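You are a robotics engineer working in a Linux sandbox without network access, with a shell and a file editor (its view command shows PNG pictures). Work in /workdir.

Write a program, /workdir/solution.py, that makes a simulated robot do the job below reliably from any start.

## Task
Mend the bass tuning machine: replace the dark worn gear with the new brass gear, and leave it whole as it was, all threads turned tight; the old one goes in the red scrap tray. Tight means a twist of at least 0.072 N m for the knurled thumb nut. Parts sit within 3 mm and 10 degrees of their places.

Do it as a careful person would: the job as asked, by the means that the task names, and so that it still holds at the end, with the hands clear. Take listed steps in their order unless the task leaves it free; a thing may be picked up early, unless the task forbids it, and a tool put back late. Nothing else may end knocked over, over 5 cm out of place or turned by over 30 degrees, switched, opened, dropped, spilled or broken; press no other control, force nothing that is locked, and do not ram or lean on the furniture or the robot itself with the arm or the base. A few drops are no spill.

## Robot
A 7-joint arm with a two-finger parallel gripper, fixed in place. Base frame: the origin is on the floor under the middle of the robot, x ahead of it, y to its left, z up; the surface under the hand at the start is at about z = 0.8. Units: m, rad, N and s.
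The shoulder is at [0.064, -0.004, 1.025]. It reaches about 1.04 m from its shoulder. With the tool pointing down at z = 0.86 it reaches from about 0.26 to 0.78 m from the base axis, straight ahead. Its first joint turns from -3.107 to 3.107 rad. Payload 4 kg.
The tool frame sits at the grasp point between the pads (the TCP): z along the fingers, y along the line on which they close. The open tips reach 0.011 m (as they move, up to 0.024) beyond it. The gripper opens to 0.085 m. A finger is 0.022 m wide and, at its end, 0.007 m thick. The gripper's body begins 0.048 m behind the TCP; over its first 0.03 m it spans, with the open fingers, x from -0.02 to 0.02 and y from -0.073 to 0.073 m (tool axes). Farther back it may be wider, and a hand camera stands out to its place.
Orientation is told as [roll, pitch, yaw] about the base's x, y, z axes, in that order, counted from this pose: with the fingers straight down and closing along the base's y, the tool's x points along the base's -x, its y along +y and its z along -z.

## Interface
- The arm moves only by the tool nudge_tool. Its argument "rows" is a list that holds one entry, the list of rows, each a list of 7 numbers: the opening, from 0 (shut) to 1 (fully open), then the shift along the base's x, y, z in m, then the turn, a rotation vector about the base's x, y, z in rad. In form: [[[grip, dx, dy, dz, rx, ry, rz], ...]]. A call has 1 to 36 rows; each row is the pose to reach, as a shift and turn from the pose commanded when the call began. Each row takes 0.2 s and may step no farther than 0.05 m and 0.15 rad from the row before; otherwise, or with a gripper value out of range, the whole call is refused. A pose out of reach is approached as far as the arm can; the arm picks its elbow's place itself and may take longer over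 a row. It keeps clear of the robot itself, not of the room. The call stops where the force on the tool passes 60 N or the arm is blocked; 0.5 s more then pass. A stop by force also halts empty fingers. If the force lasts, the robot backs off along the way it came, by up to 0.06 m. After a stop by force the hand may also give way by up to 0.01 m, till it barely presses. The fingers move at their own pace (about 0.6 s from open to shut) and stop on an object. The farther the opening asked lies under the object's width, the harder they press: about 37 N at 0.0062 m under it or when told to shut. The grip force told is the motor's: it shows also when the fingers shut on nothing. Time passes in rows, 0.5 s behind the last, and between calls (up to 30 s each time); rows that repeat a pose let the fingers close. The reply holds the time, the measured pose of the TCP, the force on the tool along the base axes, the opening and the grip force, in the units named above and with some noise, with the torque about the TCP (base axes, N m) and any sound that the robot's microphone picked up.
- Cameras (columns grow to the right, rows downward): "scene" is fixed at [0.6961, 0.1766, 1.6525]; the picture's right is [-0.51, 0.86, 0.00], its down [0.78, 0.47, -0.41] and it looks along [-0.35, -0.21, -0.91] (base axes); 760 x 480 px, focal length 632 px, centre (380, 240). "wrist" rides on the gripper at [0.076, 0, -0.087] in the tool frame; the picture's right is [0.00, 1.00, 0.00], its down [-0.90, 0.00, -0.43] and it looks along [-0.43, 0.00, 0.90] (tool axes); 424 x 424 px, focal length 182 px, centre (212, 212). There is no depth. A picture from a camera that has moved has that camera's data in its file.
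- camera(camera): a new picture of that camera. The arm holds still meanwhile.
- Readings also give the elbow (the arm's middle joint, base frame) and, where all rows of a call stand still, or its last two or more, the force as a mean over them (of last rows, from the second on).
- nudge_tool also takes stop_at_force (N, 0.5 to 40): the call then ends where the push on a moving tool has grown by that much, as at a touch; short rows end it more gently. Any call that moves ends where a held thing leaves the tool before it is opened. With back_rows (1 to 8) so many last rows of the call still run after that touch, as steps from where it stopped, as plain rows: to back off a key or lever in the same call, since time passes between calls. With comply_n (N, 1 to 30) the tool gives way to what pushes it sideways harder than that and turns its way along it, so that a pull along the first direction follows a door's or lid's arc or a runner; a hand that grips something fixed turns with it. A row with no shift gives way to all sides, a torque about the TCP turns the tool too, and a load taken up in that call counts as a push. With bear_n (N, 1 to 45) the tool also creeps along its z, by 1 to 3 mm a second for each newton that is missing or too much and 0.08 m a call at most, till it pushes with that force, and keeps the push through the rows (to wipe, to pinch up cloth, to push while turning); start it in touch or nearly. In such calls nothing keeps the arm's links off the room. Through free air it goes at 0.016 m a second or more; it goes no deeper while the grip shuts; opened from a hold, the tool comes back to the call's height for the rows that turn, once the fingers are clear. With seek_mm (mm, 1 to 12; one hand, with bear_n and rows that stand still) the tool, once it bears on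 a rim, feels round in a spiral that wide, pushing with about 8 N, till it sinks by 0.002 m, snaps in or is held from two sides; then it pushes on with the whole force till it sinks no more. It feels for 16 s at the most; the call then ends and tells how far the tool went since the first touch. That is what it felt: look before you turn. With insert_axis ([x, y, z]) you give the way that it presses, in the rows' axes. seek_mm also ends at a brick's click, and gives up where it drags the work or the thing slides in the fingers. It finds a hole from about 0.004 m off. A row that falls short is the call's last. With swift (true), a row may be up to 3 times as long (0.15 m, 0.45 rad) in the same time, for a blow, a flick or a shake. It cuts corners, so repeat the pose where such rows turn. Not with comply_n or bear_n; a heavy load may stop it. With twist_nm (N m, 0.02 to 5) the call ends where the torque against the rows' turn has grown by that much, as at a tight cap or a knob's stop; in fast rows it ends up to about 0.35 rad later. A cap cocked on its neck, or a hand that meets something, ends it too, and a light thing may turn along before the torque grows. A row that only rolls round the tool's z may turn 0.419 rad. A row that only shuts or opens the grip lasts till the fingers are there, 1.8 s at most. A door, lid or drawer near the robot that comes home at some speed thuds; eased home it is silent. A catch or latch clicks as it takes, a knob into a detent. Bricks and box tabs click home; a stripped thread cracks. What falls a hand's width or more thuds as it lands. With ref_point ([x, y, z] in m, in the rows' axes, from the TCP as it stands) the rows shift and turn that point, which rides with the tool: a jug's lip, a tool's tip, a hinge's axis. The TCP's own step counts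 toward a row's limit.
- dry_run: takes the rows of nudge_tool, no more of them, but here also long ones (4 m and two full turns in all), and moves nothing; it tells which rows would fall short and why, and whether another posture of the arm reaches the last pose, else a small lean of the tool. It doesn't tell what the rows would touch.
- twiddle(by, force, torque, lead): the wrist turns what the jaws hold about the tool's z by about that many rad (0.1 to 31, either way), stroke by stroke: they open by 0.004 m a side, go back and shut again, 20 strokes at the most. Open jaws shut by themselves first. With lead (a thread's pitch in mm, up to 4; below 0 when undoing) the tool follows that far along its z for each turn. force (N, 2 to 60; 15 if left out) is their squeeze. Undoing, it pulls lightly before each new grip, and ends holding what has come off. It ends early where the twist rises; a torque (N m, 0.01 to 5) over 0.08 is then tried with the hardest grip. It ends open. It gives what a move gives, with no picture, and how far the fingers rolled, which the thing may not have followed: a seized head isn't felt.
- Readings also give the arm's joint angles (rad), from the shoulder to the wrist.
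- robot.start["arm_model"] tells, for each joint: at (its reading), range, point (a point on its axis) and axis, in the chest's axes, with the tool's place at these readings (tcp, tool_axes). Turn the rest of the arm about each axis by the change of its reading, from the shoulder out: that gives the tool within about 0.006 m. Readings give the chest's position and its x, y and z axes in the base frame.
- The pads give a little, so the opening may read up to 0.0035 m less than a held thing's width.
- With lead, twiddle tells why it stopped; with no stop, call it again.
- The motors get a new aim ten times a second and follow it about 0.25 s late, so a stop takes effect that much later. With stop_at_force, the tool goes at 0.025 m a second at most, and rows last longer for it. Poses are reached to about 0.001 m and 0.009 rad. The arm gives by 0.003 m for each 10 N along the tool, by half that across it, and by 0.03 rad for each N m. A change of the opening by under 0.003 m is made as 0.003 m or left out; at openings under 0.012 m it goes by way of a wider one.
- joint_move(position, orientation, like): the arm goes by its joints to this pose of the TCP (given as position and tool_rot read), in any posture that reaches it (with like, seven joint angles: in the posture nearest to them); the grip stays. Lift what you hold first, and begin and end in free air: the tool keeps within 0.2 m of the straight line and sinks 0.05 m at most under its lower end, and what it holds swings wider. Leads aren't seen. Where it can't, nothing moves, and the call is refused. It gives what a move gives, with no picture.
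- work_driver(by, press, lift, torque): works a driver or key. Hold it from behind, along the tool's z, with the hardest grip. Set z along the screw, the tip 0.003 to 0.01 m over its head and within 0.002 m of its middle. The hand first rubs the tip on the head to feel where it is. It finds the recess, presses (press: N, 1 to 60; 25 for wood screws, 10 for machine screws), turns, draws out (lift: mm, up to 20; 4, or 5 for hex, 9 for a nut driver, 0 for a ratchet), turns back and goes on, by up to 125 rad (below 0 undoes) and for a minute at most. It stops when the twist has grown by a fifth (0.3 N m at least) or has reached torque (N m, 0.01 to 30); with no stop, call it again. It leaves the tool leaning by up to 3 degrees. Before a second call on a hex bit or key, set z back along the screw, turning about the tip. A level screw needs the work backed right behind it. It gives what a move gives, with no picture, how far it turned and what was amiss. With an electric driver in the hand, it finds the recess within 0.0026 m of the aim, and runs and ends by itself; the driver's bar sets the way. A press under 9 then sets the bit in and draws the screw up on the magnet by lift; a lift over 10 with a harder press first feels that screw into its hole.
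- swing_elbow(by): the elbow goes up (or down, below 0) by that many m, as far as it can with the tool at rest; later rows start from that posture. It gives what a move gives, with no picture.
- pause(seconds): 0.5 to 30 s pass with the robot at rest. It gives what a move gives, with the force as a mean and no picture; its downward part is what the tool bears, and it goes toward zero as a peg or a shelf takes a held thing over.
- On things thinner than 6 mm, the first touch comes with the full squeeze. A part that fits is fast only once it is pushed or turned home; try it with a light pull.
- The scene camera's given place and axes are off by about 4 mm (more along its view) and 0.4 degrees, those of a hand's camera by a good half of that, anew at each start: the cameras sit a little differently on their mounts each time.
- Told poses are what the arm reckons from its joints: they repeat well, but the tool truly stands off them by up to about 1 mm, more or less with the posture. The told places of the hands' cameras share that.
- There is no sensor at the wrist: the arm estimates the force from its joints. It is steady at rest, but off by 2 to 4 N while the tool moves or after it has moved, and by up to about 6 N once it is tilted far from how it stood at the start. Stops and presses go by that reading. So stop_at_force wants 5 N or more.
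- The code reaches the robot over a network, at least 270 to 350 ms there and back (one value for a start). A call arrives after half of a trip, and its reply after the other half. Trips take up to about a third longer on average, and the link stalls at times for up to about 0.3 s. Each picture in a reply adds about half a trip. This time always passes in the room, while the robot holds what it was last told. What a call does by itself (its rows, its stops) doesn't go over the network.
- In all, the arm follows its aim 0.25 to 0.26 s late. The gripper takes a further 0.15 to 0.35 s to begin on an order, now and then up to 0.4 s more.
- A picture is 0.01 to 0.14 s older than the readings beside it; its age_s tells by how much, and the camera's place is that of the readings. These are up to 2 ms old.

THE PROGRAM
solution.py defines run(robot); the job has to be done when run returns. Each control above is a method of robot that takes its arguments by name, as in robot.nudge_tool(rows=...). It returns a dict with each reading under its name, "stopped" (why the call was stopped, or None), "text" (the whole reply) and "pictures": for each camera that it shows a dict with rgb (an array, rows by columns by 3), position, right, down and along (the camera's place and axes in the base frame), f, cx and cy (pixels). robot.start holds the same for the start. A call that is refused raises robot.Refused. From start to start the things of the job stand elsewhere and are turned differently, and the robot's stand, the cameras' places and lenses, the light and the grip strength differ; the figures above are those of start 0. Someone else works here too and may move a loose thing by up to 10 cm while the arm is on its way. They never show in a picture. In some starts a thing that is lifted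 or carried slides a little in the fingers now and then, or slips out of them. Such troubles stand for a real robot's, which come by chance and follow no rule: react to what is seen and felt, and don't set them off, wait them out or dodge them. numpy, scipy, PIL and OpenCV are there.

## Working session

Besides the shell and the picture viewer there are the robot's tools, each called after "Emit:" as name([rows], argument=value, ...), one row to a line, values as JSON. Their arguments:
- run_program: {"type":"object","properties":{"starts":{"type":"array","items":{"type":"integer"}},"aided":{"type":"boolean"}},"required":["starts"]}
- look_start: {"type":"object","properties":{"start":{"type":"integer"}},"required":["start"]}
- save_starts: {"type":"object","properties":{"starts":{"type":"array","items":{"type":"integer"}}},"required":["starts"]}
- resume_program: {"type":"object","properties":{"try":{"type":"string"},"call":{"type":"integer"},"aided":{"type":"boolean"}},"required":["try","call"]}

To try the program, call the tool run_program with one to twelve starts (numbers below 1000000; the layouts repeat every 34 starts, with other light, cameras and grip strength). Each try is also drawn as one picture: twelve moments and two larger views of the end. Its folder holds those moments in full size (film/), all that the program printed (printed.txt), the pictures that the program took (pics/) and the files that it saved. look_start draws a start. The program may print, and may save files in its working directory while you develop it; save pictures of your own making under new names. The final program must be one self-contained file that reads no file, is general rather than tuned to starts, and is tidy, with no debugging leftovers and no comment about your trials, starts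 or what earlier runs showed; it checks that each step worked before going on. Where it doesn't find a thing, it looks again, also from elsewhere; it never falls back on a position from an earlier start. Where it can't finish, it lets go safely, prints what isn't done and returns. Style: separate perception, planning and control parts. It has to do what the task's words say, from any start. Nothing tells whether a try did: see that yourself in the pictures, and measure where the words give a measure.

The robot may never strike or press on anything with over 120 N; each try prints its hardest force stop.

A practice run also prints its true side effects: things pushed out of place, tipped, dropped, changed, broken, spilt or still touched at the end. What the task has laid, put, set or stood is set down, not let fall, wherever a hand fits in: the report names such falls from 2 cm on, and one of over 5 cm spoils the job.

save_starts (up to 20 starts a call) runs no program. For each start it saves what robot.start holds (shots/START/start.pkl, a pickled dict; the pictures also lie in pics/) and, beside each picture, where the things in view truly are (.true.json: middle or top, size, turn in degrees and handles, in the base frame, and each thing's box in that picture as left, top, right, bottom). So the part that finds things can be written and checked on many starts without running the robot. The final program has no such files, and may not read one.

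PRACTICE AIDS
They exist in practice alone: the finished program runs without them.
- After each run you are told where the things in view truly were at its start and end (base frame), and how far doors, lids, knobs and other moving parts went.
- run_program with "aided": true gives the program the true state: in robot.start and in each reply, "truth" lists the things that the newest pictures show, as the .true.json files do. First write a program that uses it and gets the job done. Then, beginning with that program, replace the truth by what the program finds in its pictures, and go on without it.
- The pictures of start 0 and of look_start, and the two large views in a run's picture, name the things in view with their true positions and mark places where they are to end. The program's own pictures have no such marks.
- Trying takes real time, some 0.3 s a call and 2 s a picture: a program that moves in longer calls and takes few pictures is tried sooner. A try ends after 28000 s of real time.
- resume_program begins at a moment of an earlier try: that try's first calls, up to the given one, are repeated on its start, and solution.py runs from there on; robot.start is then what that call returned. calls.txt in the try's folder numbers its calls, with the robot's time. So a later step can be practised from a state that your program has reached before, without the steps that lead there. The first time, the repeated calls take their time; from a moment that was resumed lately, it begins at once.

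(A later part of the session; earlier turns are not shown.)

Emit:
run_program(starts=[204,205,206,207,208,209,210,211,212,213,214,215], aided=false)

```text
start 204: the program ran to its end; ended at 746 s after 194 calls; force stops 0; side effects: none; picture: runs/040_start204/film.png
truly, at the start (base frame, m): new brass gear middle [0.499, -0.084, 0.805], turned 79.0 degrees; knurled thumb nut middle [0.565, -0.03, 0.864], turned -90.0 degrees; dark worn gear middle [0.565, -0.03, 0.848], turned -90.0 degrees; scrap top [0.572, 0.146, 0.804], turned -122.0 degrees; nine volt battery middle [0.648, -0.25, 0.808], turned 180.0 degrees; red test probe middle [0.695, -0.15, 0.806], turned -90.0 degrees; white index card middle [0.63, -0.39, 0.8], turned -90.0 degrees; black test probe middle [0.695, -0.07, 0.806], turned -90.0 degrees; third tuning peg middle [0.648, 0.067, 0.833], turned to -0.0 degrees (shut 0.0, open 360.0); cream spare pickup middle [0.74, -0.26, 0.807], turned -82.0 degrees
truly, at the end (base frame, m): new brass gear middle [0.565, -0.03, 0.848], turned 86.0 degrees; white thrust washer middle [0.565, -0.031, 0.856], turned -83.0 degrees; knurled thumb nut middle [0.565, -0.03, 0.864], turned -17.0 degrees; dark worn gear middle [0.574, 0.148, 0.808], turned -83.0 degrees; scrap top [0.572, 0.146, 0.804], turned -122.0 degrees; third tuning peg middle [0.648, 0.067, 0.833], turned to -0.0 degrees (shut 0.0, open 360.0); red scrap tray middle [0.572, 0.146, 0.81], turned -122.0 degrees; second tuning peg middle [0.648, 0.101, 0.833], turned to -0.0 degrees (shut 0.0, open 360.0); first tuning peg middle [0.648, 0.135, 0.833], turned to -0.0 degrees (shut 0.0, open 360.0); black test probe middle [0.695, -0.07, 0.806], turned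 -90.0 degrees; red test probe middle [0.695, -0.15, 0.806], turned -90.0 degrees; nine volt battery middle [0.648, -0.25, 0.808], turned 180.0 degrees
truly, parts that move: third tuning peg turns from 0 (shut) to 360 (open) degrees: -0 at the start, -0 to -0 on the way, -0 at the end; second tuning peg turns from 0 (shut) to 360 (open) degrees: -0 at the start, -0 to -0 on the way, -0 at the end; first tuning peg turns from 0 (shut) to 360 (open) degrees: -0 at the start, -0 to -0 on the way, -0 at the end; multimeter dial turns from 0 (shut) to 90 (open) degrees: 0 at the start, 0 to 0 on the way, 0 at the end; third string post turns from 0 (shut) to 360 (open) degrees: -0 at the start, -0 to -0 on the way, -0 at the end; sixth string post turns from 0 (shut) to 360 (open) degrees: 0 at the start, 0 to 0 on the way, 0 at the end; fifth string post turns from 0 (shut) to 360 (open) degrees: 0 at the start, 0 to 0 on the way, 0 at the end; sixth tuning peg turns from 0 (shut) to 360 (open) degrees: 0 at the start, 0 to 0 on the way, 0 at the end
The thumb nut got away; finding it again.
Done: the brass gear is in, the nut is tight and the worn gear lies in the tray.

start 205: the program ran to its end; ended at 758 s after 190 calls; force stops 0; side effects: none; picture: runs/040_start205/film.png
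truly, at the start (base frame, m): new brass gear middle [0.611, -0.179, 0.805], turned -172.0 degrees; white thrust washer middle [0.615, -0.08, 0.856], turned -90.0 degrees; knurled thumb nut middle [0.615, -0.08, 0.864], turned -90.0 degrees; dark worn gear middle [0.615, -0.08, 0.848], turned -90.0 degrees; scrap top [0.478, -0.061, 0.804], turned 78.0 degrees; red scrap tray middle [0.478, -0.061, 0.81], turned 78.0 degrees; third tuning peg middle [0.698, 0.017, 0.833], turned to -0.0 degrees (shut 0.0, open 360.0); second tuning peg middle [0.698, 0.051, 0.833], turned to -0.0 degrees (shut 0.0, open 360.0); third string post middle [0.729, 0.017, 0.857], turned to -0.0 degrees (shut 0.0, open 360.0); second string post middle [0.729, 0.051, 0.857], turned to -0.0 degrees (shut 0.0, open 360.0); first tuning peg middle [0.698, 0.085, 0.833], turned to -0.0 degrees (shut 0.0, open 360.0); first string post middle [0.729, 0.085, 0.857], turned to -0.0 degrees (shut 0.0, open 360.0); fifth string post middle [0.771, 0.051, 0.857], turned to 0.0 degrees (shut 0.0, open 360.0); black test probe middle [0.745, -0.12, 0.806], turned -90.0 degrees; sixth tuning peg middle [0.802, 0.017, 0.833], turned to 0.0 degrees (shut 0.0, open 360.0); red test probe middle [0.745, -0.2, 0.806], turned -90.0 degrees
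truly, at the end (base frame, m): new brass gear middle [0.615, -0.08, 0.848], turned -91.0 degrees; white thrust washer middle [0.615, -0.08, 0.856], turned -95.0 degrees; knurled thumb nut middle [0.615, -0.08, 0.864], turned 23.0 degrees; dark worn gear middle [0.478, -0.064, 0.808], turned -89.0 degrees; scrap top [0.478, -0.061, 0.804], turned 78.0 degrees; red scrap tray middle [0.478, -0.061, 0.81], turned 78.0 degrees; third tuning peg middle [0.698, 0.017, 0.833], turned to -0.0 degrees (shut 0.0, open 360.0); third string post middle [0.729, 0.017, 0.857], turned to -0.0 degrees (shut 0.0, open 360.0); second tuning peg middle [0.698, 0.051, 0.833], turned to -0.0 degrees (shut 0.0, open 360.0); second string post middle [0.729, 0.051, 0.857], turned to -0.0 degrees (shut 0.0, open 360.0); first tuning peg middle [0.698, 0.085, 0.833], turned to -0.0 degrees (shut 0.0, open 360.0); first string post middle [0.729, 0.085, 0.857], turned to -0.0 degrees (shut 0.0, open 360.0); black test probe middle [0.745, -0.12, 0.806], turned -90.0 degrees; fifth string post middle [0.771, 0.051, 0.857], turned to 0.0 degrees (shut 0.0, open 360.0); red test probe middle [0.745, -0.2, 0.806], turned -90.0 degrees; nine volt battery middle [0.698, -0.3, 0.808], turned 180.0 degrees
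truly, parts that move: third tuning peg turns from 0 (shut) to 360 (open) degrees: -0 at the start, -0 to -0 on the way, -0 at the end; second tuning peg turns from 0 (shut) to 360 (open) degrees: -0 at the start, -0 to -0 on the way, -0 at the end; third string post turns from 0 (shut) to 360 (open) degrees: -0 at the start, -0 to -0 on the way, -0 at the end; second string post turns from 0 (shut) to 360 (open) degrees: -0 at the start, -0 to -0 on the way, -0 at the end; first tuning peg turns from 0 (shut) to 360 (open) degrees: -0 at the start, -0 to -0 on the way, -0 at the end; first string post turns from 0 (shut) to 360 (open) degrees: -0 at the start, -0 to -0 on the way, -0 at the end; fifth string post turns from 0 (shut) to 360 (open) degrees: 0 at the start, 0 to 0 on the way, 0 at the end; sixth tuning peg turns from 0 (shut) to 360 (open) degrees: 0 at the start, 0 to 0 on the way, 0 at the end
Done: the brass gear is in, the nut is tight and the worn gear lies in the tray.

start 206: the program ran to its end; ended at 1154 s after 397 calls; force stops 0; side effects: none; picture: runs/040_start206/film.png
truly, at the start (base frame, m): new brass gear middle [0.312, -0.448, 0.805], turned -62.0 degrees; white thrust washer middle [0.378, -0.491, 0.856], turned -135.0 degrees; knurled thumb nut middle [0.378, -0.491, 0.864], turned -135.0 degrees; dark worn gear middle [0.378, -0.491, 0.848], turned -135.0 degrees; scrap top [0.554, -0.437, 0.804], turned -171.0 degrees
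truly, at the end (base frame, m): new brass gear middle [0.378, -0.492, 0.848], turned -48.0 degrees; white thrust washer middle [0.378, -0.491, 0.856], turned -100.0 degrees; knurled thumb nut middle [0.378, -0.491, 0.864], turned 130.0 degrees; dark worn gear middle [0.523, -0.424, 0.808], turned -135.0 degrees; scrap top [0.554, -0.437, 0.804], turned -171.0 degrees; third tuning peg middle [0.506, -0.482, 0.833], turned to -0.0 degrees (shut 0.0, open 360.0); second tuning peg middle [0.53, -0.458, 0.833], turned to -0.0 degrees (shut 0.0, open 360.0); first tuning peg middle [0.554, -0.434, 0.833], turned to -0.0 degrees (shut 0.0, open 360.0); red scrap tray middle [0.554, -0.437, 0.81], turned -171.0 degrees; black test probe middle [0.442, -0.612, 0.806], turned -135.0 degrees; red test probe middle [0.385, -0.668, 0.806], turned -135.0 degrees; nine volt battery middle [0.282, -0.706, 0.808], turned 135.0 degrees; sixth tuning peg middle [0.579, -0.555, 0.833], turned to 0.0 degrees (shut 0.0, open 360.0); fifth tuning peg middle [0.603, -0.531, 0.833], turned to 0.0 degrees (shut 0.0, open 360.0); fourth tuning peg middle [0.627, -0.507, 0.833], turned to 0.0 degrees (shut 0.0, open 360.0); cork-faced neck rest middle [0.672, -0.389, 0.818], turned -135.0 degrees
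truly, parts that move: third tuning peg turns from 0 (shut) to 360 (open) degrees: -0 at the start, -0 to -0 on the way, -0 at the end; second tuning peg turns from 0 (shut) to 360 (open) degrees: -0 at the start, -0 to -0 on the way, -0 at the end; first tuning peg turns from 0 (shut) to 360 (open) degrees: -0 at the start, -0 to -0 on the way, -0 at the end; sixth tuning peg turns from 0 (shut) to 360 (open) degrees: 0 at the start, 0 to 0 on the way, 0 at the end; fifth tuning peg turns from 0 (shut) to 360 (open) degrees: 0 at the start, 0 to 0 on the way, 0 at the end; fourth tuning peg turns from 0 (shut) to 360 (open) degrees: 0 at the start, 0 to 0 on the way, 0 at the end; first string post turns from 0 (shut) to 360 (open) degrees: -0 at the start, -0 to -0 on the way, -0 at the end; sixth string post turns from 0 (shut) to 360 (open) degrees: 0 at the start, 0 to 0 on the way, 0 at the end
The thumb nut got away; finding it again.
The thumb nut got away; finding it again.
Done: the brass gear is in, the nut is tight and the worn gear lies in the tray.

start 207: the program ran to its end; ended at 694 s after 170 calls; force stops 0; side effects: none; picture: runs/040_start207/film.png
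truly, at the start (base frame, m): new brass gear middle [0.464, -0.24, 0.805], turned -51.0 degrees; white thrust washer middle [0.565, -0.08, 0.856], turned -90.0 degrees; knurled thumb nut middle [0.565, -0.08, 0.864], turned -90.0 degrees; dark worn gear middle [0.565, -0.08, 0.848], turned -90.0 degrees; scrap top [0.568, 0.211, 0.804], turned -94.0 degrees; red scrap tray middle [0.568, 0.211, 0.81], turned -94.0 degrees; first tuning peg middle [0.648, 0.085, 0.833], turned to -0.0 degrees (shut 0.0, open 360.0); cork-faced neck rest middle [0.7, 0.2, 0.818], turned -90.0 degrees; second tuning peg middle [0.648, 0.051, 0.833], turned to -0.0 degrees (shut 0.0, open 360.0); third tuning peg middle [0.648, 0.017, 0.833], turned to -0.0 degrees (shut 0.0, open 360.0); fourth tuning peg middle [0.752, 0.085, 0.833], turned to 0.0 degrees (shut 0.0, open 360.0); fifth tuning peg middle [0.752, 0.051, 0.833], turned to 0.0 degrees (shut 0.0, open 360.0); sixth tuning peg middle [0.752, 0.017, 0.833], turned to 0.0 degrees (shut 0.0, open 360.0)
truly, at the end (base frame, m): new brass gear middle [0.565, -0.081, 0.848], turned 0.0 degrees; white thrust washer middle [0.565, -0.08, 0.856], turned -89.0 degrees; knurled thumb nut middle [0.565, -0.08, 0.864], turned -154.0 degrees; dark worn gear middle [0.568, 0.2, 0.808], turned -89.0 degrees; scrap top [0.568, 0.211, 0.804], turned -94.0 degrees; third tuning peg middle [0.648, 0.017, 0.833], turned to -0.0 degrees (shut 0.0, open 360.0); second tuning peg middle [0.648, 0.051, 0.833], turned to -0.0 degrees (shut 0.0, open 360.0); first tuning peg middle [0.648, 0.085, 0.833], turned to -0.0 degrees (shut 0.0, open 360.0); black test probe middle [0.695, -0.12, 0.806], turned -90.0 degrees; red test probe middle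 [0.695, -0.2, 0.806], turned -90.0 degrees; nine volt battery middle [0.648, -0.3, 0.808], turned 180.0 degrees; red scrap tray middle [0.568, 0.211, 0.81], turned -94.0 degrees; sixth tuning peg middle [0.752, 0.017, 0.833], turned to 0.0 degrees (shut 0.0, open 360.0); fifth tuning peg middle [0.752, 0.051, 0.833], turned to 0.0 degrees (shut 0.0, open 360.0); fourth tuning peg middle [0.752, 0.085, 0.833], turned to 0.0 degrees (shut 0.0, open 360.0); cork-faced neck rest middle [0.7, 0.2, 0.818], turned -90.0 degrees
truly, parts that move: first tuning peg turns from 0 (shut) to 360 (open) degrees: -0 at the start, -0 to -0 on the way, -0 at the end; second tuning peg turns from 0 (shut) to 360 (open) degrees: -0 at the start, -0 to -0 on the way, -0 at the end; third tuning peg turns from 0 (shut) to 360 (open) degrees: -0 at the start, -0 to -0 on the way, -0 at the end; fourth tuning peg turns from 0 (shut) to 360 (open) degrees: 0 at the start, 0 to 0 on the way, 0 at the end; fifth tuning peg turns from 0 (shut) to 360 (open) degrees: 0 at the start, 0 to 0 on the way, 0 at the end; sixth tuning peg turns from 0 (shut) to 360 (open) degrees: 0 at the start, 0 to 0 on the way, 0 at the end; third string post turns from 0 (shut) to 360 (open) degrees: -0 at the start, -0 to -0 on the way, -0 at the end; first string post turns from 0 (shut) to 360 (open) degrees: -0 at the start, -0 to -0 on the way, -0 at the end
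Done: the brass gear is in, the nut is tight and the worn gear lies in the tray.

start 208: the program ran to its end; ended at 726 s after 166 calls; force stops 0; side effects: none; picture: runs/040_start208/film.png
truly, at the start (base frame, m): new brass gear middle [0.665, -0.245, 0.805], turned 84.0 degrees; knurled thumb nut middle [0.715, 0.02, 0.864], turned -90.0 degrees; dark worn gear middle [0.715, 0.02, 0.848], turned -90.0 degrees; scrap top [0.793, 0.174, 0.804], turned -103.0 degrees
truly, at the end (base frame, m): new brass gear middle [0.715, 0.02, 0.848], turned 90.0 degrees; white thrust washer middle [0.716, 0.02, 0.856], turned -85.0 degrees; knurled thumb nut middle [0.715, 0.02, 0.864], turned -5.0 degrees; dark worn gear middle [0.768, 0.148, 0.808], turned -89.0 degrees; scrap top [0.793, 0.174, 0.804], turned -103.0 degrees; third tuning peg middle [0.798, 0.117, 0.833], turned to -0.0 degrees (shut 0.0, open 360.0); second tuning peg middle [0.798, 0.151, 0.833], turned to -0.0 degrees (shut 0.0, open 360.0); first tuning peg middle [0.798, 0.185, 0.833], turned to -0.0 degrees (shut 0.0, open 360.0); red scrap tray middle [0.793, 0.174, 0.81], turned -103.0 degrees; black test probe middle [0.845, -0.02, 0.806], turned -90.0 degrees; red test probe middle [0.845, -0.1, 0.806], turned -90.0 degrees; nine volt battery middle [0.798, -0.2, 0.808], turned 180.0 degrees; sixth tuning peg middle [0.902, 0.117, 0.833], turned to 0.0 degrees (shut 0.0, open 360.0); fifth tuning peg middle [0.902, 0.151, 0.833], turned to 0.0 degrees (shut 0.0, open 360.0); fourth tuning peg middle [0.902, 0.185, 0.833], turned to 0.0 degrees (shut 0.0, open 360.0); cork-faced neck rest middle [0.85, 0.3, 0.818], turned -90.0 degrees
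truly, parts that move: third tuning peg turns from 0 (shut) to 360 (open) degrees: -0 at the start, -0 to -0 on the way, -0 at the end; second tuning peg turns from 0 (shut) to 360 (open) degrees: -0 at the start, -0 to -0 on the way, -0 at the end; first tuning peg turns from 0 (shut) to 360 (open) degrees: -0 at the start, -0 to -0 on the way, -0 at the end; sixth tuning peg turns from 0 (shut) to 360 (open) degrees: 0 at the start, 0 to 0 on the way, 0 at the end; fifth tuning peg turns from 0 (shut) to 360 (open) degrees: 0 at the start, 0 to 0 on the way, 0 at the end; fourth tuning peg turns from 0 (shut) to 360 (open) degrees: 0 at the start, 0 to 0 on the way, 0 at the end; third string post turns from 0 (shut) to 360 (open) degrees: -0 at the start, -0 to -0 on the way, -0 at the end; second string post turns from 0 (shut) to 360 (open) degrees: -0 at the start, -0 to -0 on the way, -0 at the end
Done: the brass gear is in, the nut is tight and the worn gear lies in the tray.

start 209: the program ran to its end; ended at 844 s after 247 calls; force stops 0; side effects: none; picture: runs/040_start209/film.png
truly, at the start (base frame, m): new brass gear middle [0.622, -0.285, 0.805], turned 32.0 degrees; white thrust washer middle [0.715, -0.13, 0.856], turned -90.0 degrees; knurled thumb nut middle [0.715, -0.13, 0.864], turned -90.0 degrees; dark worn gear middle [0.715, -0.13, 0.848], turned -90.0 degrees; scrap top [0.708, 0.068, 0.804], turned -108.0 degrees; red scrap tray middle [0.708, 0.068, 0.81], turned -108.0 degrees
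truly, at the end (base frame, m): new brass gear middle [0.715, -0.131, 0.848], turned 89.0 degrees; white thrust washer middle [0.715, -0.13, 0.856], turned -83.0 degrees; knurled thumb nut middle [0.715, -0.13, 0.864], turned -9.0 degrees; dark worn gear middle [0.708, 0.065, 0.808], turned -90.0 degrees; scrap top [0.708, 0.068, 0.804], turned -108.0 degrees; third tuning peg middle [0.798, -0.033, 0.833], turned to -0.0 degrees (shut 0.0, open 360.0); red scrap tray middle [0.708, 0.068, 0.81], turned -108.0 degrees; second tuning peg middle [0.798, 0.001, 0.833], turned to -0.0 degrees (shut 0.0, open 360.0); first tuning peg middle [0.798, 0.035, 0.833], turned to -0.0 degrees (shut 0.0, open 360.0); black test probe middle [0.845, -0.17, 0.806], turned -90.0 degrees; red test probe middle [0.845, -0.25, 0.806], turned -90.0 degrees; nine volt battery middle [0.798, -0.35, 0.808], turned 180.0 degrees; sixth tuning peg middle [0.902, -0.033, 0.833], turned to 0.0 degrees (shut 0.0, open 360.0); fifth tuning peg middle [0.902, 0.001, 0.833], turned to 0.0 degrees (shut 0.0, open 360.0); fourth tuning peg middle [0.902, 0.035, 0.833], turned to 0.0 degrees (shut 0.0, open 360.0)
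truly, parts that move: third tuning peg turns from 0 (shut) to 360 (open) degrees: -0 at the start, -0 to -0 on the way, -0 at the end; second tuning peg turns from 0 (shut) to 360 (open) degrees: -0 at the start, -0 to -0 on the way, -0 at the end; first tuning peg turns from 0 (shut) to 360 (open) degrees: -0 at the start, -0 to -0 on the way, -0 at the end; sixth tuning peg turns from 0 (shut) to 360 (open) degrees: 0 at the start, 0 to 0 on the way, 0 at the end; fifth tuning peg turns from 0 (shut) to 360 (open) degrees: 0 at the start, 0 to 0 on the way, 0 at the end; fourth tuning peg turns from 0 (shut) to 360 (open) degrees: 0 at the start, 0 to 0 on the way, 0 at the end; first string post turns from 0 (shut) to 360 (open) degrees: -0 at the start, -0 to -0 on the way, -0 at the end; sixth string post turns from 0 (shut) to 360 (open) degrees: 0 at the start, 0 to 0 on the way, 0 at the end
The thumb nut got away; finding it again.
The brass gear got away; finding it again.
Done: the brass gear is in, the nut is tight and the worn gear lies in the tray.

start 210: the program ran to its end; ended at 760 s after 197 calls; force stops 0; side effects: none; picture: runs/040_start210/film.png
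truly, at the start (base frame, m): new brass gear middle [0.739, -0.255, 0.805], turned -97.0 degrees; knurled thumb nut middle [0.665, -0.08, 0.864], turned -90.0 degrees; dark worn gear middle [0.665, -0.08, 0.848], turned -90.0 degrees; scrap top [0.669, 0.192, 0.804], turned -99.0 degrees
truly, at the end (base frame, m): new brass gear middle [0.665, -0.081, 0.848], turned 90.0 degrees; white thrust washer middle [0.666, -0.08, 0.856], turned -84.0 degrees; knurled thumb nut middle [0.665, -0.08, 0.864], turned 20.0 degrees; dark worn gear middle [0.671, 0.195, 0.808], turned -90.0 degrees; scrap top [0.669, 0.192, 0.804], turned -99.0 degrees; third tuning peg middle [0.748, 0.017, 0.833], turned to -0.0 degrees (shut 0.0, open 360.0); second tuning peg middle [0.748, 0.051, 0.833], turned to -0.0 degrees (shut 0.0, open 360.0); first tuning peg middle [0.748, 0.085, 0.833], turned to -0.0 degrees (shut 0.0, open 360.0); black test probe middle [0.795, -0.12, 0.806], turned -90.0 degrees; red test probe middle [0.795, -0.2, 0.806], turned -90.0 degrees; red scrap tray middle [0.669, 0.192, 0.81], turned -99.0 degrees; nine volt battery middle [0.748, -0.3, 0.808], turned 180.0 degrees; sixth tuning peg middle [0.852, 0.017, 0.833], turned to 0.0 degrees (shut 0.0, open 360.0); fifth tuning peg middle [0.852, 0.051, 0.833], turned to 0.0 degrees (shut 0.0, open 360.0); fourth tuning peg middle [0.852, 0.085, 0.833], turned to 0.0 degrees (shut 0.0, open 360.0); cork-faced neck rest middle [0.8, 0.2, 0.818], turned -90.0 degrees
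truly, parts that move: third tuning peg turns from 0 (shut) to 360 (open) degrees: -0 at the start, -0 to -0 on the way, -0 at the end; second tuning peg turns from 0 (shut) to 360 (open) degrees: -0 at the start, -0 to -0 on the way, -0 at the end; first tuning peg turns from 0 (shut) to 360 (open) degrees: -0 at the start, -0 to -0 on the way, -0 at the end; sixth tuning peg turns from 0 (shut) to 360 (open) degrees: 0 at the start, 0 to 0 on the way, 0 at the end; fifth tuning peg turns from 0 (shut) to 360 (open) degrees: 0 at the start, 0 to 0 on the way, 0 at the end; fourth tuning peg turns from 0 (shut) to 360 (open) degrees: 0 at the start, 0 to 0 on the way, 0 at the end; third string post turns from 0 (shut) to 360 (open) degrees: -0 at the start, -0 to -0 on the way, -0 at the end; sixth string post turns from 0 (shut) to 360 (open) degrees: 0 at the start, 0 to 0 on the way, 0 at the end
Done: the brass gear is in, the nut is tight and the worn gear lies in the tray.

start 211: the program ran to its end; ended at 867 s after 236 calls; force stops 0; side effects: none; picture: runs/040_start211/film.png
truly, at the start (base frame, m): new brass gear middle [0.533, -0.15, 0.805], turned -61.0 degrees; knurled thumb nut middle [0.665, -0.13, 0.864], turned -90.0 degrees; dark worn gear middle [0.665, -0.13, 0.848], turned -90.0 degrees; scrap top [0.706, 0.049, 0.804], turned -96.0 degrees; third tuning peg middle [0.748, -0.033, 0.833], turned to -0.0 degrees (shut 0.0, open 360.0); second tuning peg middle [0.748, 0.001, 0.833], turned to -0.0 degrees (shut 0.0, open 360.0)
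truly, at the end (base frame, m): new brass gear middle [0.665, -0.13, 0.848], turned -93.0 degrees; white thrust washer middle [0.665, -0.13, 0.856], turned -69.0 degrees; knurled thumb nut middle [0.665, -0.13, 0.864], turned -101.0 degrees; dark worn gear middle [0.701, 0.035, 0.808], turned -90.0 degrees; scrap top [0.706, 0.049, 0.804], turned -96.0 degrees; third tuning peg middle [0.748, -0.033, 0.833], turned to -0.0 degrees (shut 0.0, open 360.0); second tuning peg middle [0.748, 0.001, 0.833], turned to -0.0 degrees (shut 0.0, open 360.0); red scrap tray middle [0.706, 0.049, 0.81], turned -96.0 degrees; first tuning peg middle [0.748, 0.035, 0.833], turned to -0.0 degrees (shut 0.0, open 360.0); black test probe middle [0.795, -0.17, 0.806], turned -90.0 degrees; red test probe middle [0.795, -0.25, 0.806], turned -90.0 degrees; nine volt battery middle [0.748, -0.35, 0.808], turned -180.0 degrees; cork-faced neck rest middle [0.8, 0.15, 0.818], turned -90.0 degrees
truly, parts that move: third tuning peg turns from 0 (shut) to 360 (open) degrees: -0 at the start, -0 to -0 on the way, -0 at the end; second tuning peg turns from 0 (shut) to 360 (open) degrees: -0 at the start, -0 to -0 on the way, -0 at the end; first tuning peg turns from 0 (shut) to 360 (open) degrees: -0 at the start, -0 to -0 on the way, -0 at the end; first string post turns from 0 (shut) to 360 (open) degrees: -0 at the start, -0 to -0 on the way, -0 at the end; sixth string post turns from 0 (shut) to 360 (open) degrees: 0 at the start, 0 to 0 on the way, 0 at the end; sixth tuning peg turns from 0 (shut) to 360 (open) degrees: 0 at the start, 0 to 0 on the way, 0 at the end; fifth tuning peg turns from 0 (shut) to 360 (open) degrees: 0 at the start, 0 to 0 on the way, 0 at the end; second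 string post turns from 0 (shut) to 360 (open) degrees: -0 at the start, -0 to -0 on the way, -0 at the end
The brass gear got away; finding it again.
The brass gear got away; finding it again.
The brass gear got away; finding it again.
Done: the brass gear is in, the nut is tight and the worn gear lies in the tray.

start 212: the program ran to its end; ended at 736 s after 179 calls; force stops 0; side effects: none; picture: runs/040_start212/film.png
truly, at the start (base frame, m): new brass gear middle [0.555, -0.119, 0.805], turned -30.0 degrees; white thrust washer middle [0.665, -0.08, 0.856], turned -90.0 degrees; knurled thumb nut middle [0.665, -0.08, 0.864], turned -90.0 degrees; dark worn gear middle [0.665, -0.08, 0.848], turned -90.0 degrees; scrap top [0.677, 0.195, 0.804], turned -79.0 degrees
truly, at the end (base frame, m): new brass gear middle [0.665, -0.08, 0.848], turned -3.0 degrees; white thrust washer middle [0.665, -0.08, 0.856], turned -74.0 degrees; knurled thumb nut middle [0.665, -0.08, 0.864], turned -111.0 degrees; dark worn gear middle [0.676, 0.207, 0.808], turned -90.0 degrees; scrap top [0.677, 0.195, 0.804], turned -79.0 degrees; third tuning peg middle [0.748, 0.017, 0.833], turned to -0.0 degrees (shut 0.0, open 360.0); second tuning peg middle [0.748, 0.051, 0.833], turned to -0.0 degrees (shut 0.0, open 360.0); first tuning peg middle [0.748, 0.085, 0.833], turned to -0.0 degrees (shut 0.0, open 360.0); black test probe middle [0.795, -0.12, 0.806], turned -90.0 degrees; red test probe middle [0.795, -0.2, 0.806], turned -90.0 degrees; red scrap tray middle [0.677, 0.195, 0.81], turned -79.0 degrees; nine volt battery middle [0.748, -0.3, 0.808], turned -180.0 degrees; sixth tuning peg middle [0.852, 0.017, 0.833], turned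 to 0.0 degrees (shut 0.0, open 360.0); fifth tuning peg middle [0.852, 0.051, 0.833], turned to 0.0 degrees (shut 0.0, open 360.0); fourth tuning peg middle [0.852, 0.085, 0.833], turned to 0.0 degrees (shut 0.0, open 360.0); cork-faced neck rest middle [0.8, 0.2, 0.818], turned -90.0 degrees
truly, parts that move: third tuning peg turns from 0 (shut) to 360 (open) degrees: -0 at the start, -0 to -0 on the way, -0 at the end; second tuning peg turns from 0 (shut) to 360 (open) degrees: -0 at the start, -0 to -0 on the way, -0 at the end; first tuning peg turns from 0 (shut) to 360 (open) degrees: -0 at the start, -0 to -0 on the way, -0 at the end; sixth tuning peg turns from 0 (shut) to 360 (open) degrees: 0 at the start, 0 to 0 on the way, 0 at the end; fifth tuning peg turns from 0 (shut) to 360 (open) degrees: 0 at the start, 0 to 0 on the way, 0 at the end; fourth tuning peg turns from 0 (shut) to 360 (open) degrees: 0 at the start, 0 to 0 on the way, 0 at the end; third string post turns from 0 (shut) to 360 (open) degrees: -0 at the start, -0 to -0 on the way, -0 at the end; sixth string post turns from 0 (shut) to 360 (open) degrees: 0 at the start, 0 to 0 on the way, 0 at the end
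Done: the brass gear is in, the nut is tight and the worn gear lies in the tray.

start 213: the program ran to its end; ended at 733 s after 171 calls; force stops 0; side effects: none; picture: runs/040_start213/film.png
truly, at the start (base frame, m): new brass gear middle [0.636, -0.105, 0.805], turned -130.0 degrees; white thrust washer middle [0.665, 0.02, 0.856], turned -90.0 degrees; knurled thumb nut middle [0.665, 0.02, 0.864], turned -90.0 degrees; dark worn gear middle [0.665, 0.02, 0.848], turned -90.0 degrees; scrap top [0.714, 0.163, 0.804], turned -59.0 degrees; first tuning peg middle [0.748, 0.185, 0.833], turned to -0.0 degrees (shut 0.0, open 360.0); red scrap tray middle [0.714, 0.163, 0.81], turned -59.0 degrees; second tuning peg middle [0.748, 0.151, 0.833], turned to -0.0 degrees (shut 0.0, open 360.0); third tuning peg middle [0.748, 0.117, 0.833], turned to -0.0 degrees (shut 0.0, open 360.0); cork-faced neck rest middle [0.8, 0.3, 0.818], turned -90.0 degrees
truly, at the end (base frame, m): new brass gear middle [0.665, 0.02, 0.848], turned 178.0 degrees; white thrust washer middle [0.665, 0.02, 0.856], turned -106.0 degrees; knurled thumb nut middle [0.665, 0.02, 0.864], turned -119.0 degrees; dark worn gear middle [0.703, 0.175, 0.808], turned -89.0 degrees; scrap top [0.714, 0.163, 0.804], turned -59.0 degrees; third tuning peg middle [0.748, 0.117, 0.833], turned to -0.0 degrees (shut 0.0, open 360.0); red scrap tray middle [0.714, 0.163, 0.81], turned -59.0 degrees; second tuning peg middle [0.748, 0.151, 0.833], turned to -0.0 degrees (shut 0.0, open 360.0); first tuning peg middle [0.748, 0.185, 0.833], turned to -0.0 degrees (shut 0.0, open 360.0); black test probe middle [0.795, -0.02, 0.806], turned -90.0 degrees; red test probe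 middle [0.795, -0.1, 0.806], turned -90.0 degrees; nine volt battery middle [0.748, -0.2, 0.808], turned 180.0 degrees; sixth tuning peg middle [0.852, 0.117, 0.833], turned to 0.0 degrees (shut 0.0, open 360.0); fifth tuning peg middle [0.852, 0.151, 0.833], turned to 0.0 degrees (shut 0.0, open 360.0); fourth tuning peg middle [0.852, 0.185, 0.833], turned to 0.0 degrees (shut 0.0, open 360.0); cork-faced neck rest middle [0.8, 0.3, 0.818], turned -90.0 degrees
truly, parts that move: first tuning peg turns from 0 (shut) to 360 (open) degrees: -0 at the start, -0 to -0 on the way, -0 at the end; second tuning peg turns from 0 (shut) to 360 (open) degrees: -0 at the start, -0 to -0 on the way, -0 at the end; third tuning peg turns from 0 (shut) to 360 (open) degrees: -0 at the start, -0 to -0 on the way, -0 at the end; sixth tuning peg turns from 0 (shut) to 360 (open) degrees: 0 at the start, 0 to 0 on the way, 0 at the end; fifth tuning peg turns from 0 (shut) to 360 (open) degrees: 0 at the start, 0 to 0 on the way, 0 at the end; fourth tuning peg turns from 0 (shut) to 360 (open) degrees: 0 at the start, 0 to 0 on the way, 0 at the end; third string post turns from 0 (shut) to 360 (open) degrees: -0 at the start, -0 to -0 on the way, -0 at the end; second string post turns from 0 (shut) to 360 (open) degrees: -0 at the start, -0 to -0 on the way, -0 at the end
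Done: the brass gear is in, the nut is tight and the worn gear lies in the tray.

start 214: the program ran to its end; ended at 768 s after 190 calls; force stops 0; side effects: none; picture: runs/040_start214/film.png
truly, at the start (base frame, m): new brass gear middle [0.801, -0.297, 0.805], turned -9.0 degrees; white thrust washer middle [0.715, -0.13, 0.856], turned -90.0 degrees; knurled thumb nut middle [0.715, -0.13, 0.864], turned -90.0 degrees; dark worn gear middle [0.715, -0.13, 0.848], turned -90.0 degrees; scrap top [0.729, 0.075, 0.804], turned -80.0 degrees
truly, at the end (base frame, m): new brass gear middle [0.715, -0.13, 0.848], turned 179.0 degrees; white thrust washer middle [0.715, -0.13, 0.856], turned -86.0 degrees; knurled thumb nut middle [0.715, -0.13, 0.864], turned -90.0 degrees; dark worn gear middle [0.731, 0.071, 0.808], turned -90.0 degrees; scrap top [0.729, 0.075, 0.804], turned -80.0 degrees; third tuning peg middle [0.798, -0.033, 0.833], turned to -0.0 degrees (shut 0.0, open 360.0); second tuning peg middle [0.798, 0.001, 0.833], turned to -0.0 degrees (shut 0.0, open 360.0); red scrap tray middle [0.729, 0.075, 0.81], turned -80.0 degrees; first tuning peg middle [0.798, 0.035, 0.833], turned to -0.0 degrees (shut 0.0, open 360.0); black test probe middle [0.845, -0.17, 0.806], turned -90.0 degrees; red test probe middle [0.845, -0.25, 0.806], turned -90.0 degrees; nine volt battery middle [0.798, -0.35, 0.808], turned 180.0 degrees; sixth tuning peg middle [0.902, -0.033, 0.833], turned to 0.0 degrees (shut 0.0, open 360.0); fifth tuning peg middle [0.902, 0.001, 0.833], turned to 0.0 degrees (shut 0.0, open 360.0); fourth tuning peg middle [0.902, 0.035, 0.833], turned to 0.0 degrees (shut 0.0, open 360.0); cork-faced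 neck rest middle [0.85, 0.15, 0.818], turned -90.0 degrees
truly, parts that move: third tuning peg turns from 0 (shut) to 360 (open) degrees: -0 at the start, -0 to -0 on the way, -0 at the end; second tuning peg turns from 0 (shut) to 360 (open) degrees: -0 at the start, -0 to -0 on the way, -0 at the end; first tuning peg turns from 0 (shut) to 360 (open) degrees: -0 at the start, -0 to -0 on the way, -0 at the end; sixth tuning peg turns from 0 (shut) to 360 (open) degrees: 0 at the start, 0 to 0 on the way, 0 at the end; fifth tuning peg turns from 0 (shut) to 360 (open) degrees: 0 at the start, 0 to 0 on the way, 0 at the end; fourth tuning peg turns from 0 (shut) to 360 (open) degrees: 0 at the start, 0 to 0 on the way, 0 at the end; third string post turns from 0 (shut) to 360 (open) degrees: -0 at the start, -0 to -0 on the way, -0 at the end; first string post turns from 0 (shut) to 360 (open) degrees: -0 at the start, -0 to -0 on the way, -0 at the end
Done: the brass gear is in, the nut is tight and the worn gear lies in the tray.

start 215: the program ran to its end; ended at 720 s after 168 calls; force stops 0; side effects: none; picture: runs/040_start215/film.png
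truly, at the start (base frame, m): new brass gear middle [0.646, 0.3, 0.805], turned 114.0 degrees; white thrust washer middle [0.562, 0.379, 0.856], turned -45.0 degrees; knurled thumb nut middle [0.562, 0.379, 0.864], turned -45.0 degrees; dark worn gear middle [0.562, 0.379, 0.848], turned -45.0 degrees; scrap top [0.436, 0.506, 0.804], turned -30.0 degrees
truly, at the end (base frame, m): new brass gear middle [0.562, 0.379, 0.848], turned 43.0 degrees; white thrust washer middle [0.562, 0.379, 0.856], turned -47.0 degrees; knurled thumb nut middle [0.562, 0.379, 0.864], turned -56.0 degrees; dark worn gear middle [0.435, 0.508, 0.808], turned -36.0 degrees; scrap top [0.436, 0.506, 0.804], turned -30.0 degrees; third tuning peg middle [0.552, 0.506, 0.833], turned to -0.0 degrees (shut 0.0, open 360.0); red scrap tray middle [0.436, 0.506, 0.81], turned -30.0 degrees; second tuning peg middle [0.528, 0.53, 0.833], turned to -0.0 degrees (shut 0.0, open 360.0); first tuning peg middle [0.504, 0.554, 0.833], turned to -0.0 degrees (shut 0.0, open 360.0); black test probe middle [0.682, 0.442, 0.806], turned -45.0 degrees; red test probe middle [0.739, 0.386, 0.806], turned -45.0 degrees; nine volt battery middle [0.776, 0.282, 0.808], turned -135.0 degrees; sixth tuning peg middle [0.625, 0.579, 0.833], turned to 0.0 degrees (shut 0.0, open 360.0); fifth tuning peg middle [0.601, 0.603, 0.833], turned to 0.0 degrees (shut 0.0, open 360.0); fourth tuning peg middle [0.577, 0.627, 0.833], turned to 0.0 degrees (shut 0.0, open 360.0); cork-faced neck rest middle [0.459, 0.672, 0.818], turned -45.0 degrees
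truly, parts that move: third tuning peg turns from 0 (shut) to 360 (open) degrees: -0 at the start, -0 to -0 on the way, -0 at the end; second tuning peg turns from 0 (shut) to 360 (open) degrees: -0 at the start, -0 to -0 on the way, -0 at the end; first tuning peg turns from 0 (shut) to 360 (open) degrees: -0 at the start, -0 to -0 on the way, -0 at the end; sixth tuning peg turns from 0 (shut) to 360 (open) degrees: 0 at the start, 0 to 0 on the way, 0 at the end; fifth tuning peg turns from 0 (shut) to 360 (open) degrees: 0 at the start, 0 to 0 on the way, 0 at the end; fourth tuning peg turns from 0 (shut) to 360 (open) degrees: 0 at the start, 0 to 0 on the way, 0 at the end; third string post turns from 0 (shut) to 360 (open) degrees: -0 at the start, -0 to -0 on the way, -0 at the end; sixth string post turns from 0 (shut) to 360 (open) degrees: 0 at the start, 0 to 0 on the way, 0 at the end
Done: the brass gear is in, the nut is tight and the worn gear lies in the tray.
```

View /workdir/runs/040_start206/film.png

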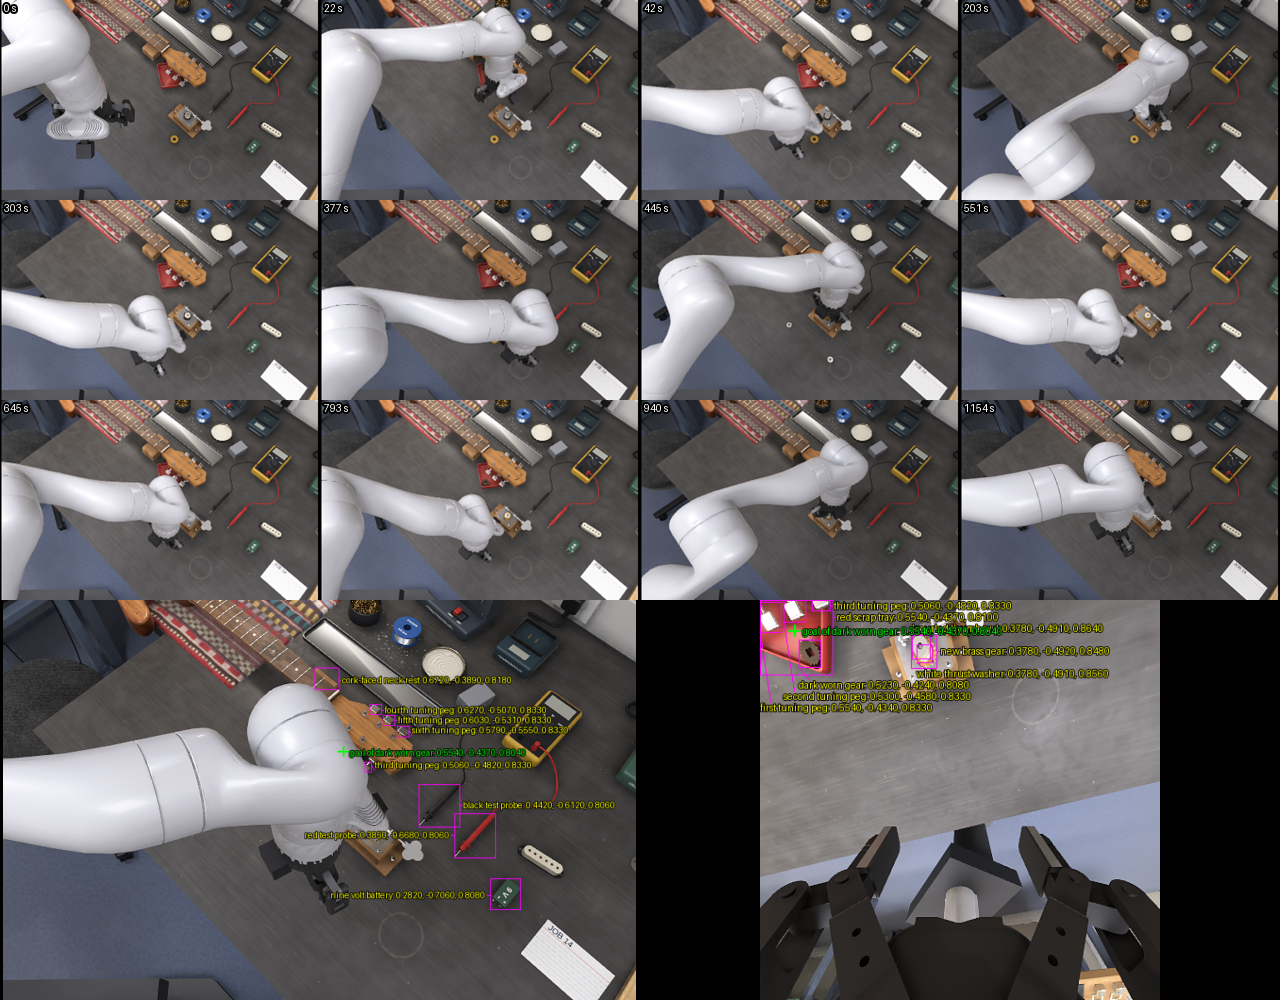

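View /workdir/runs/040_start208/film.png

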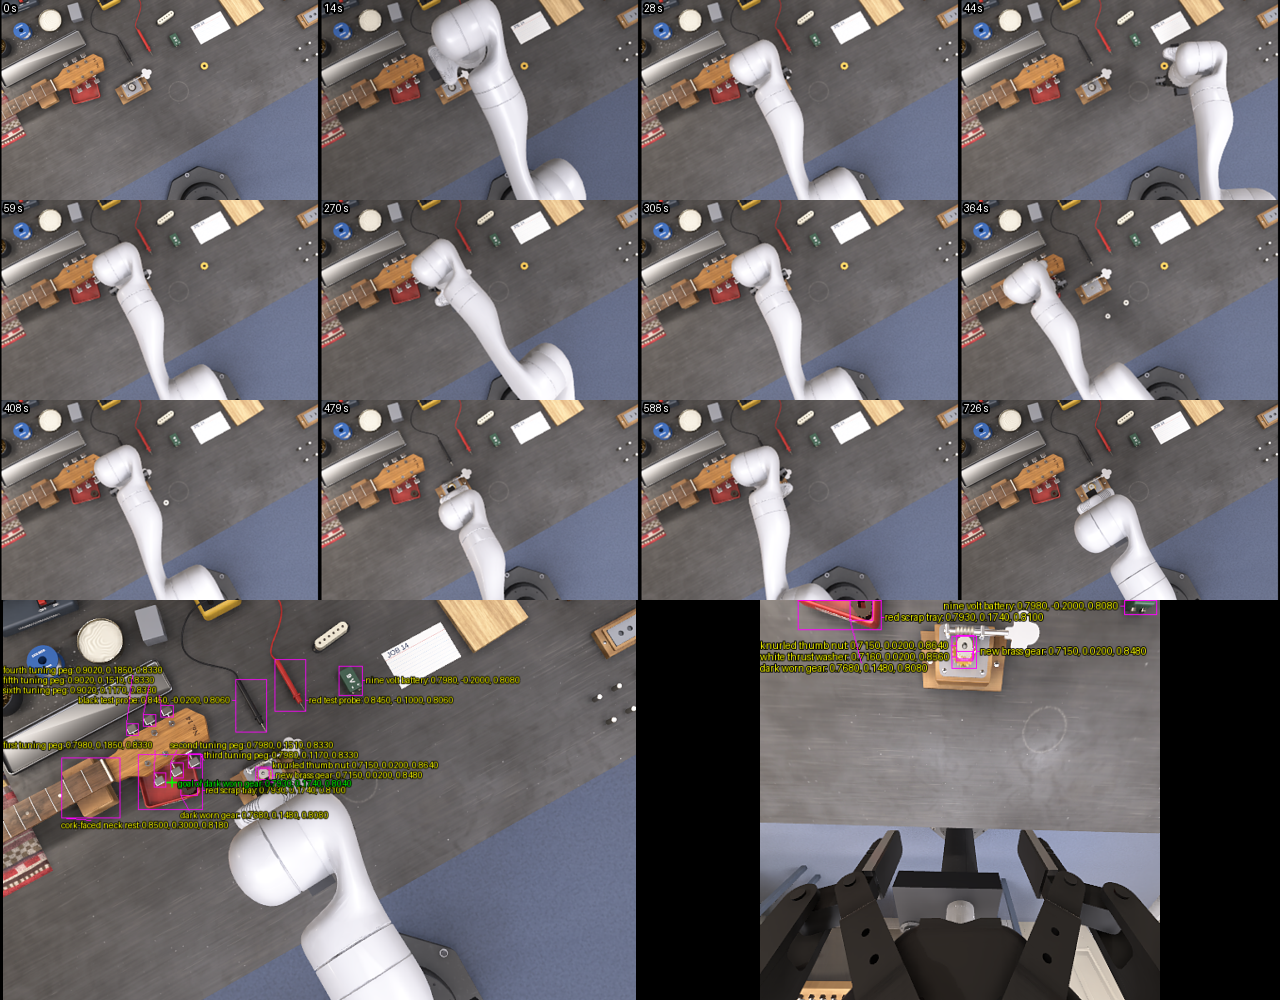

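```bash
cd /workdir && ls runs/040_start206 && head -5 runs/040_start206/calls.txt && for s in 204 205 206 207 208 209 210 211 212 213 214 215; do echo "== $s"; grep -n "twiddle" runs/040_start$s/calls.txt | cut -c1-220; done
```

```text
calls.txt
film
film.png
pics
printed.txt
solution.py
1 7.2 s joint_move
2 7.5 s camera
3 12.2 s nudge_tool
4 14.1 s nudge_tool
5 14.5 s camera
== 204
26:26 130.3 s twiddle
28:28 199.2 s twiddle
30:30 250.7 s twiddle
180:180 600.2 s twiddle
182:182 672.3 s twiddle
184:184 715.0 s twiddle
186:186 727.6 s twiddle
== 205
27:27 130.3 s twiddle
29:29 200.2 s twiddle
31:31 266.8 s twiddle
177:177 620.7 s twiddle
179:179 692.5 s twiddle
181:181 731.2 s twiddle
183:183 744.0 s twiddle
== 206
29:29 132.6 s twiddle
31:31 203.0 s twiddle
33:33 271.3 s twiddle
383:383 1008.2 s twiddle
385:385 1079.9 s twiddle
387:387 1123.0 s twiddle
389:389 1136.0 s twiddle
== 207
26:26 132.1 s twiddle
28:28 200.7 s twiddle
30:30 252.2 s twiddle
157:157 557.8 s twiddle
159:159 629.8 s twiddle
161:161 668.2 s twiddle
163:163 680.9 s twiddle
== 208
26:26 133.6 s twiddle
28:28 203.5 s twiddle
30:30 270.4 s twiddle
153:153 588.1 s twiddle
155:155 660.5 s twiddle
157:157 699.4 s twiddle
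159:159 712.2 s twiddle
== 209
26:26 130.8 s twiddle
28:28 200.0 s twiddle
30:30 267.2 s twiddle
234:234 707.0 s twiddle
236:236 780.0 s twiddle
238:238 818.5 s twiddle
240:240 831.0 s twiddle
== 210
26:26 130.2 s twiddle
28:28 199.4 s twiddle
30:30 267.9 s twiddle
184:184 623.2 s twiddle
186:186 694.8 s twiddle
188:188 733.6 s twiddle
190:190 746.5 s twiddle
== 211
26:26 132.7 s twiddle
28:28 203.9 s twiddle
30:30 271.0 s twiddle
223:223 719.4 s twiddle
225:225 790.9 s twiddle
227:227 840.9 s twiddle
229:229 853.7 s twiddle
== 212
26:26 131.7 s twiddle
28:28 201.3 s twiddle
30:30 268.8 s twiddle
166:166 586.1 s twiddle
168:168 658.4 s twiddle
170:170 701.7 s twiddle
172:172 723.5 s twiddle
== 213
26:26 128.1 s twiddle
28:28 197.9 s twiddle
30:30 265.1 s twiddle
158:158 588.4 s twiddle
160:160 661.0 s twiddle
162:162 704.0 s twiddle
164:164 716.6 s twiddle
== 214
26:26 130.2 s twiddle
28:28 199.6 s twiddle
30:30 266.1 s twiddle
177:177 622.7 s twiddle
179:179 694.1 s twiddle
181:181 742.8 s twiddle
183:183 755.5 s twiddle
== 215
26:26 129.7 s twiddle
28:28 198.7 s twiddle
30:30 265.6 s twiddle
155:155 572.6 s twiddle
157:157 644.1 s twiddle
159:159 693.5 s twiddle
161:161 706.4 s twiddle
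```

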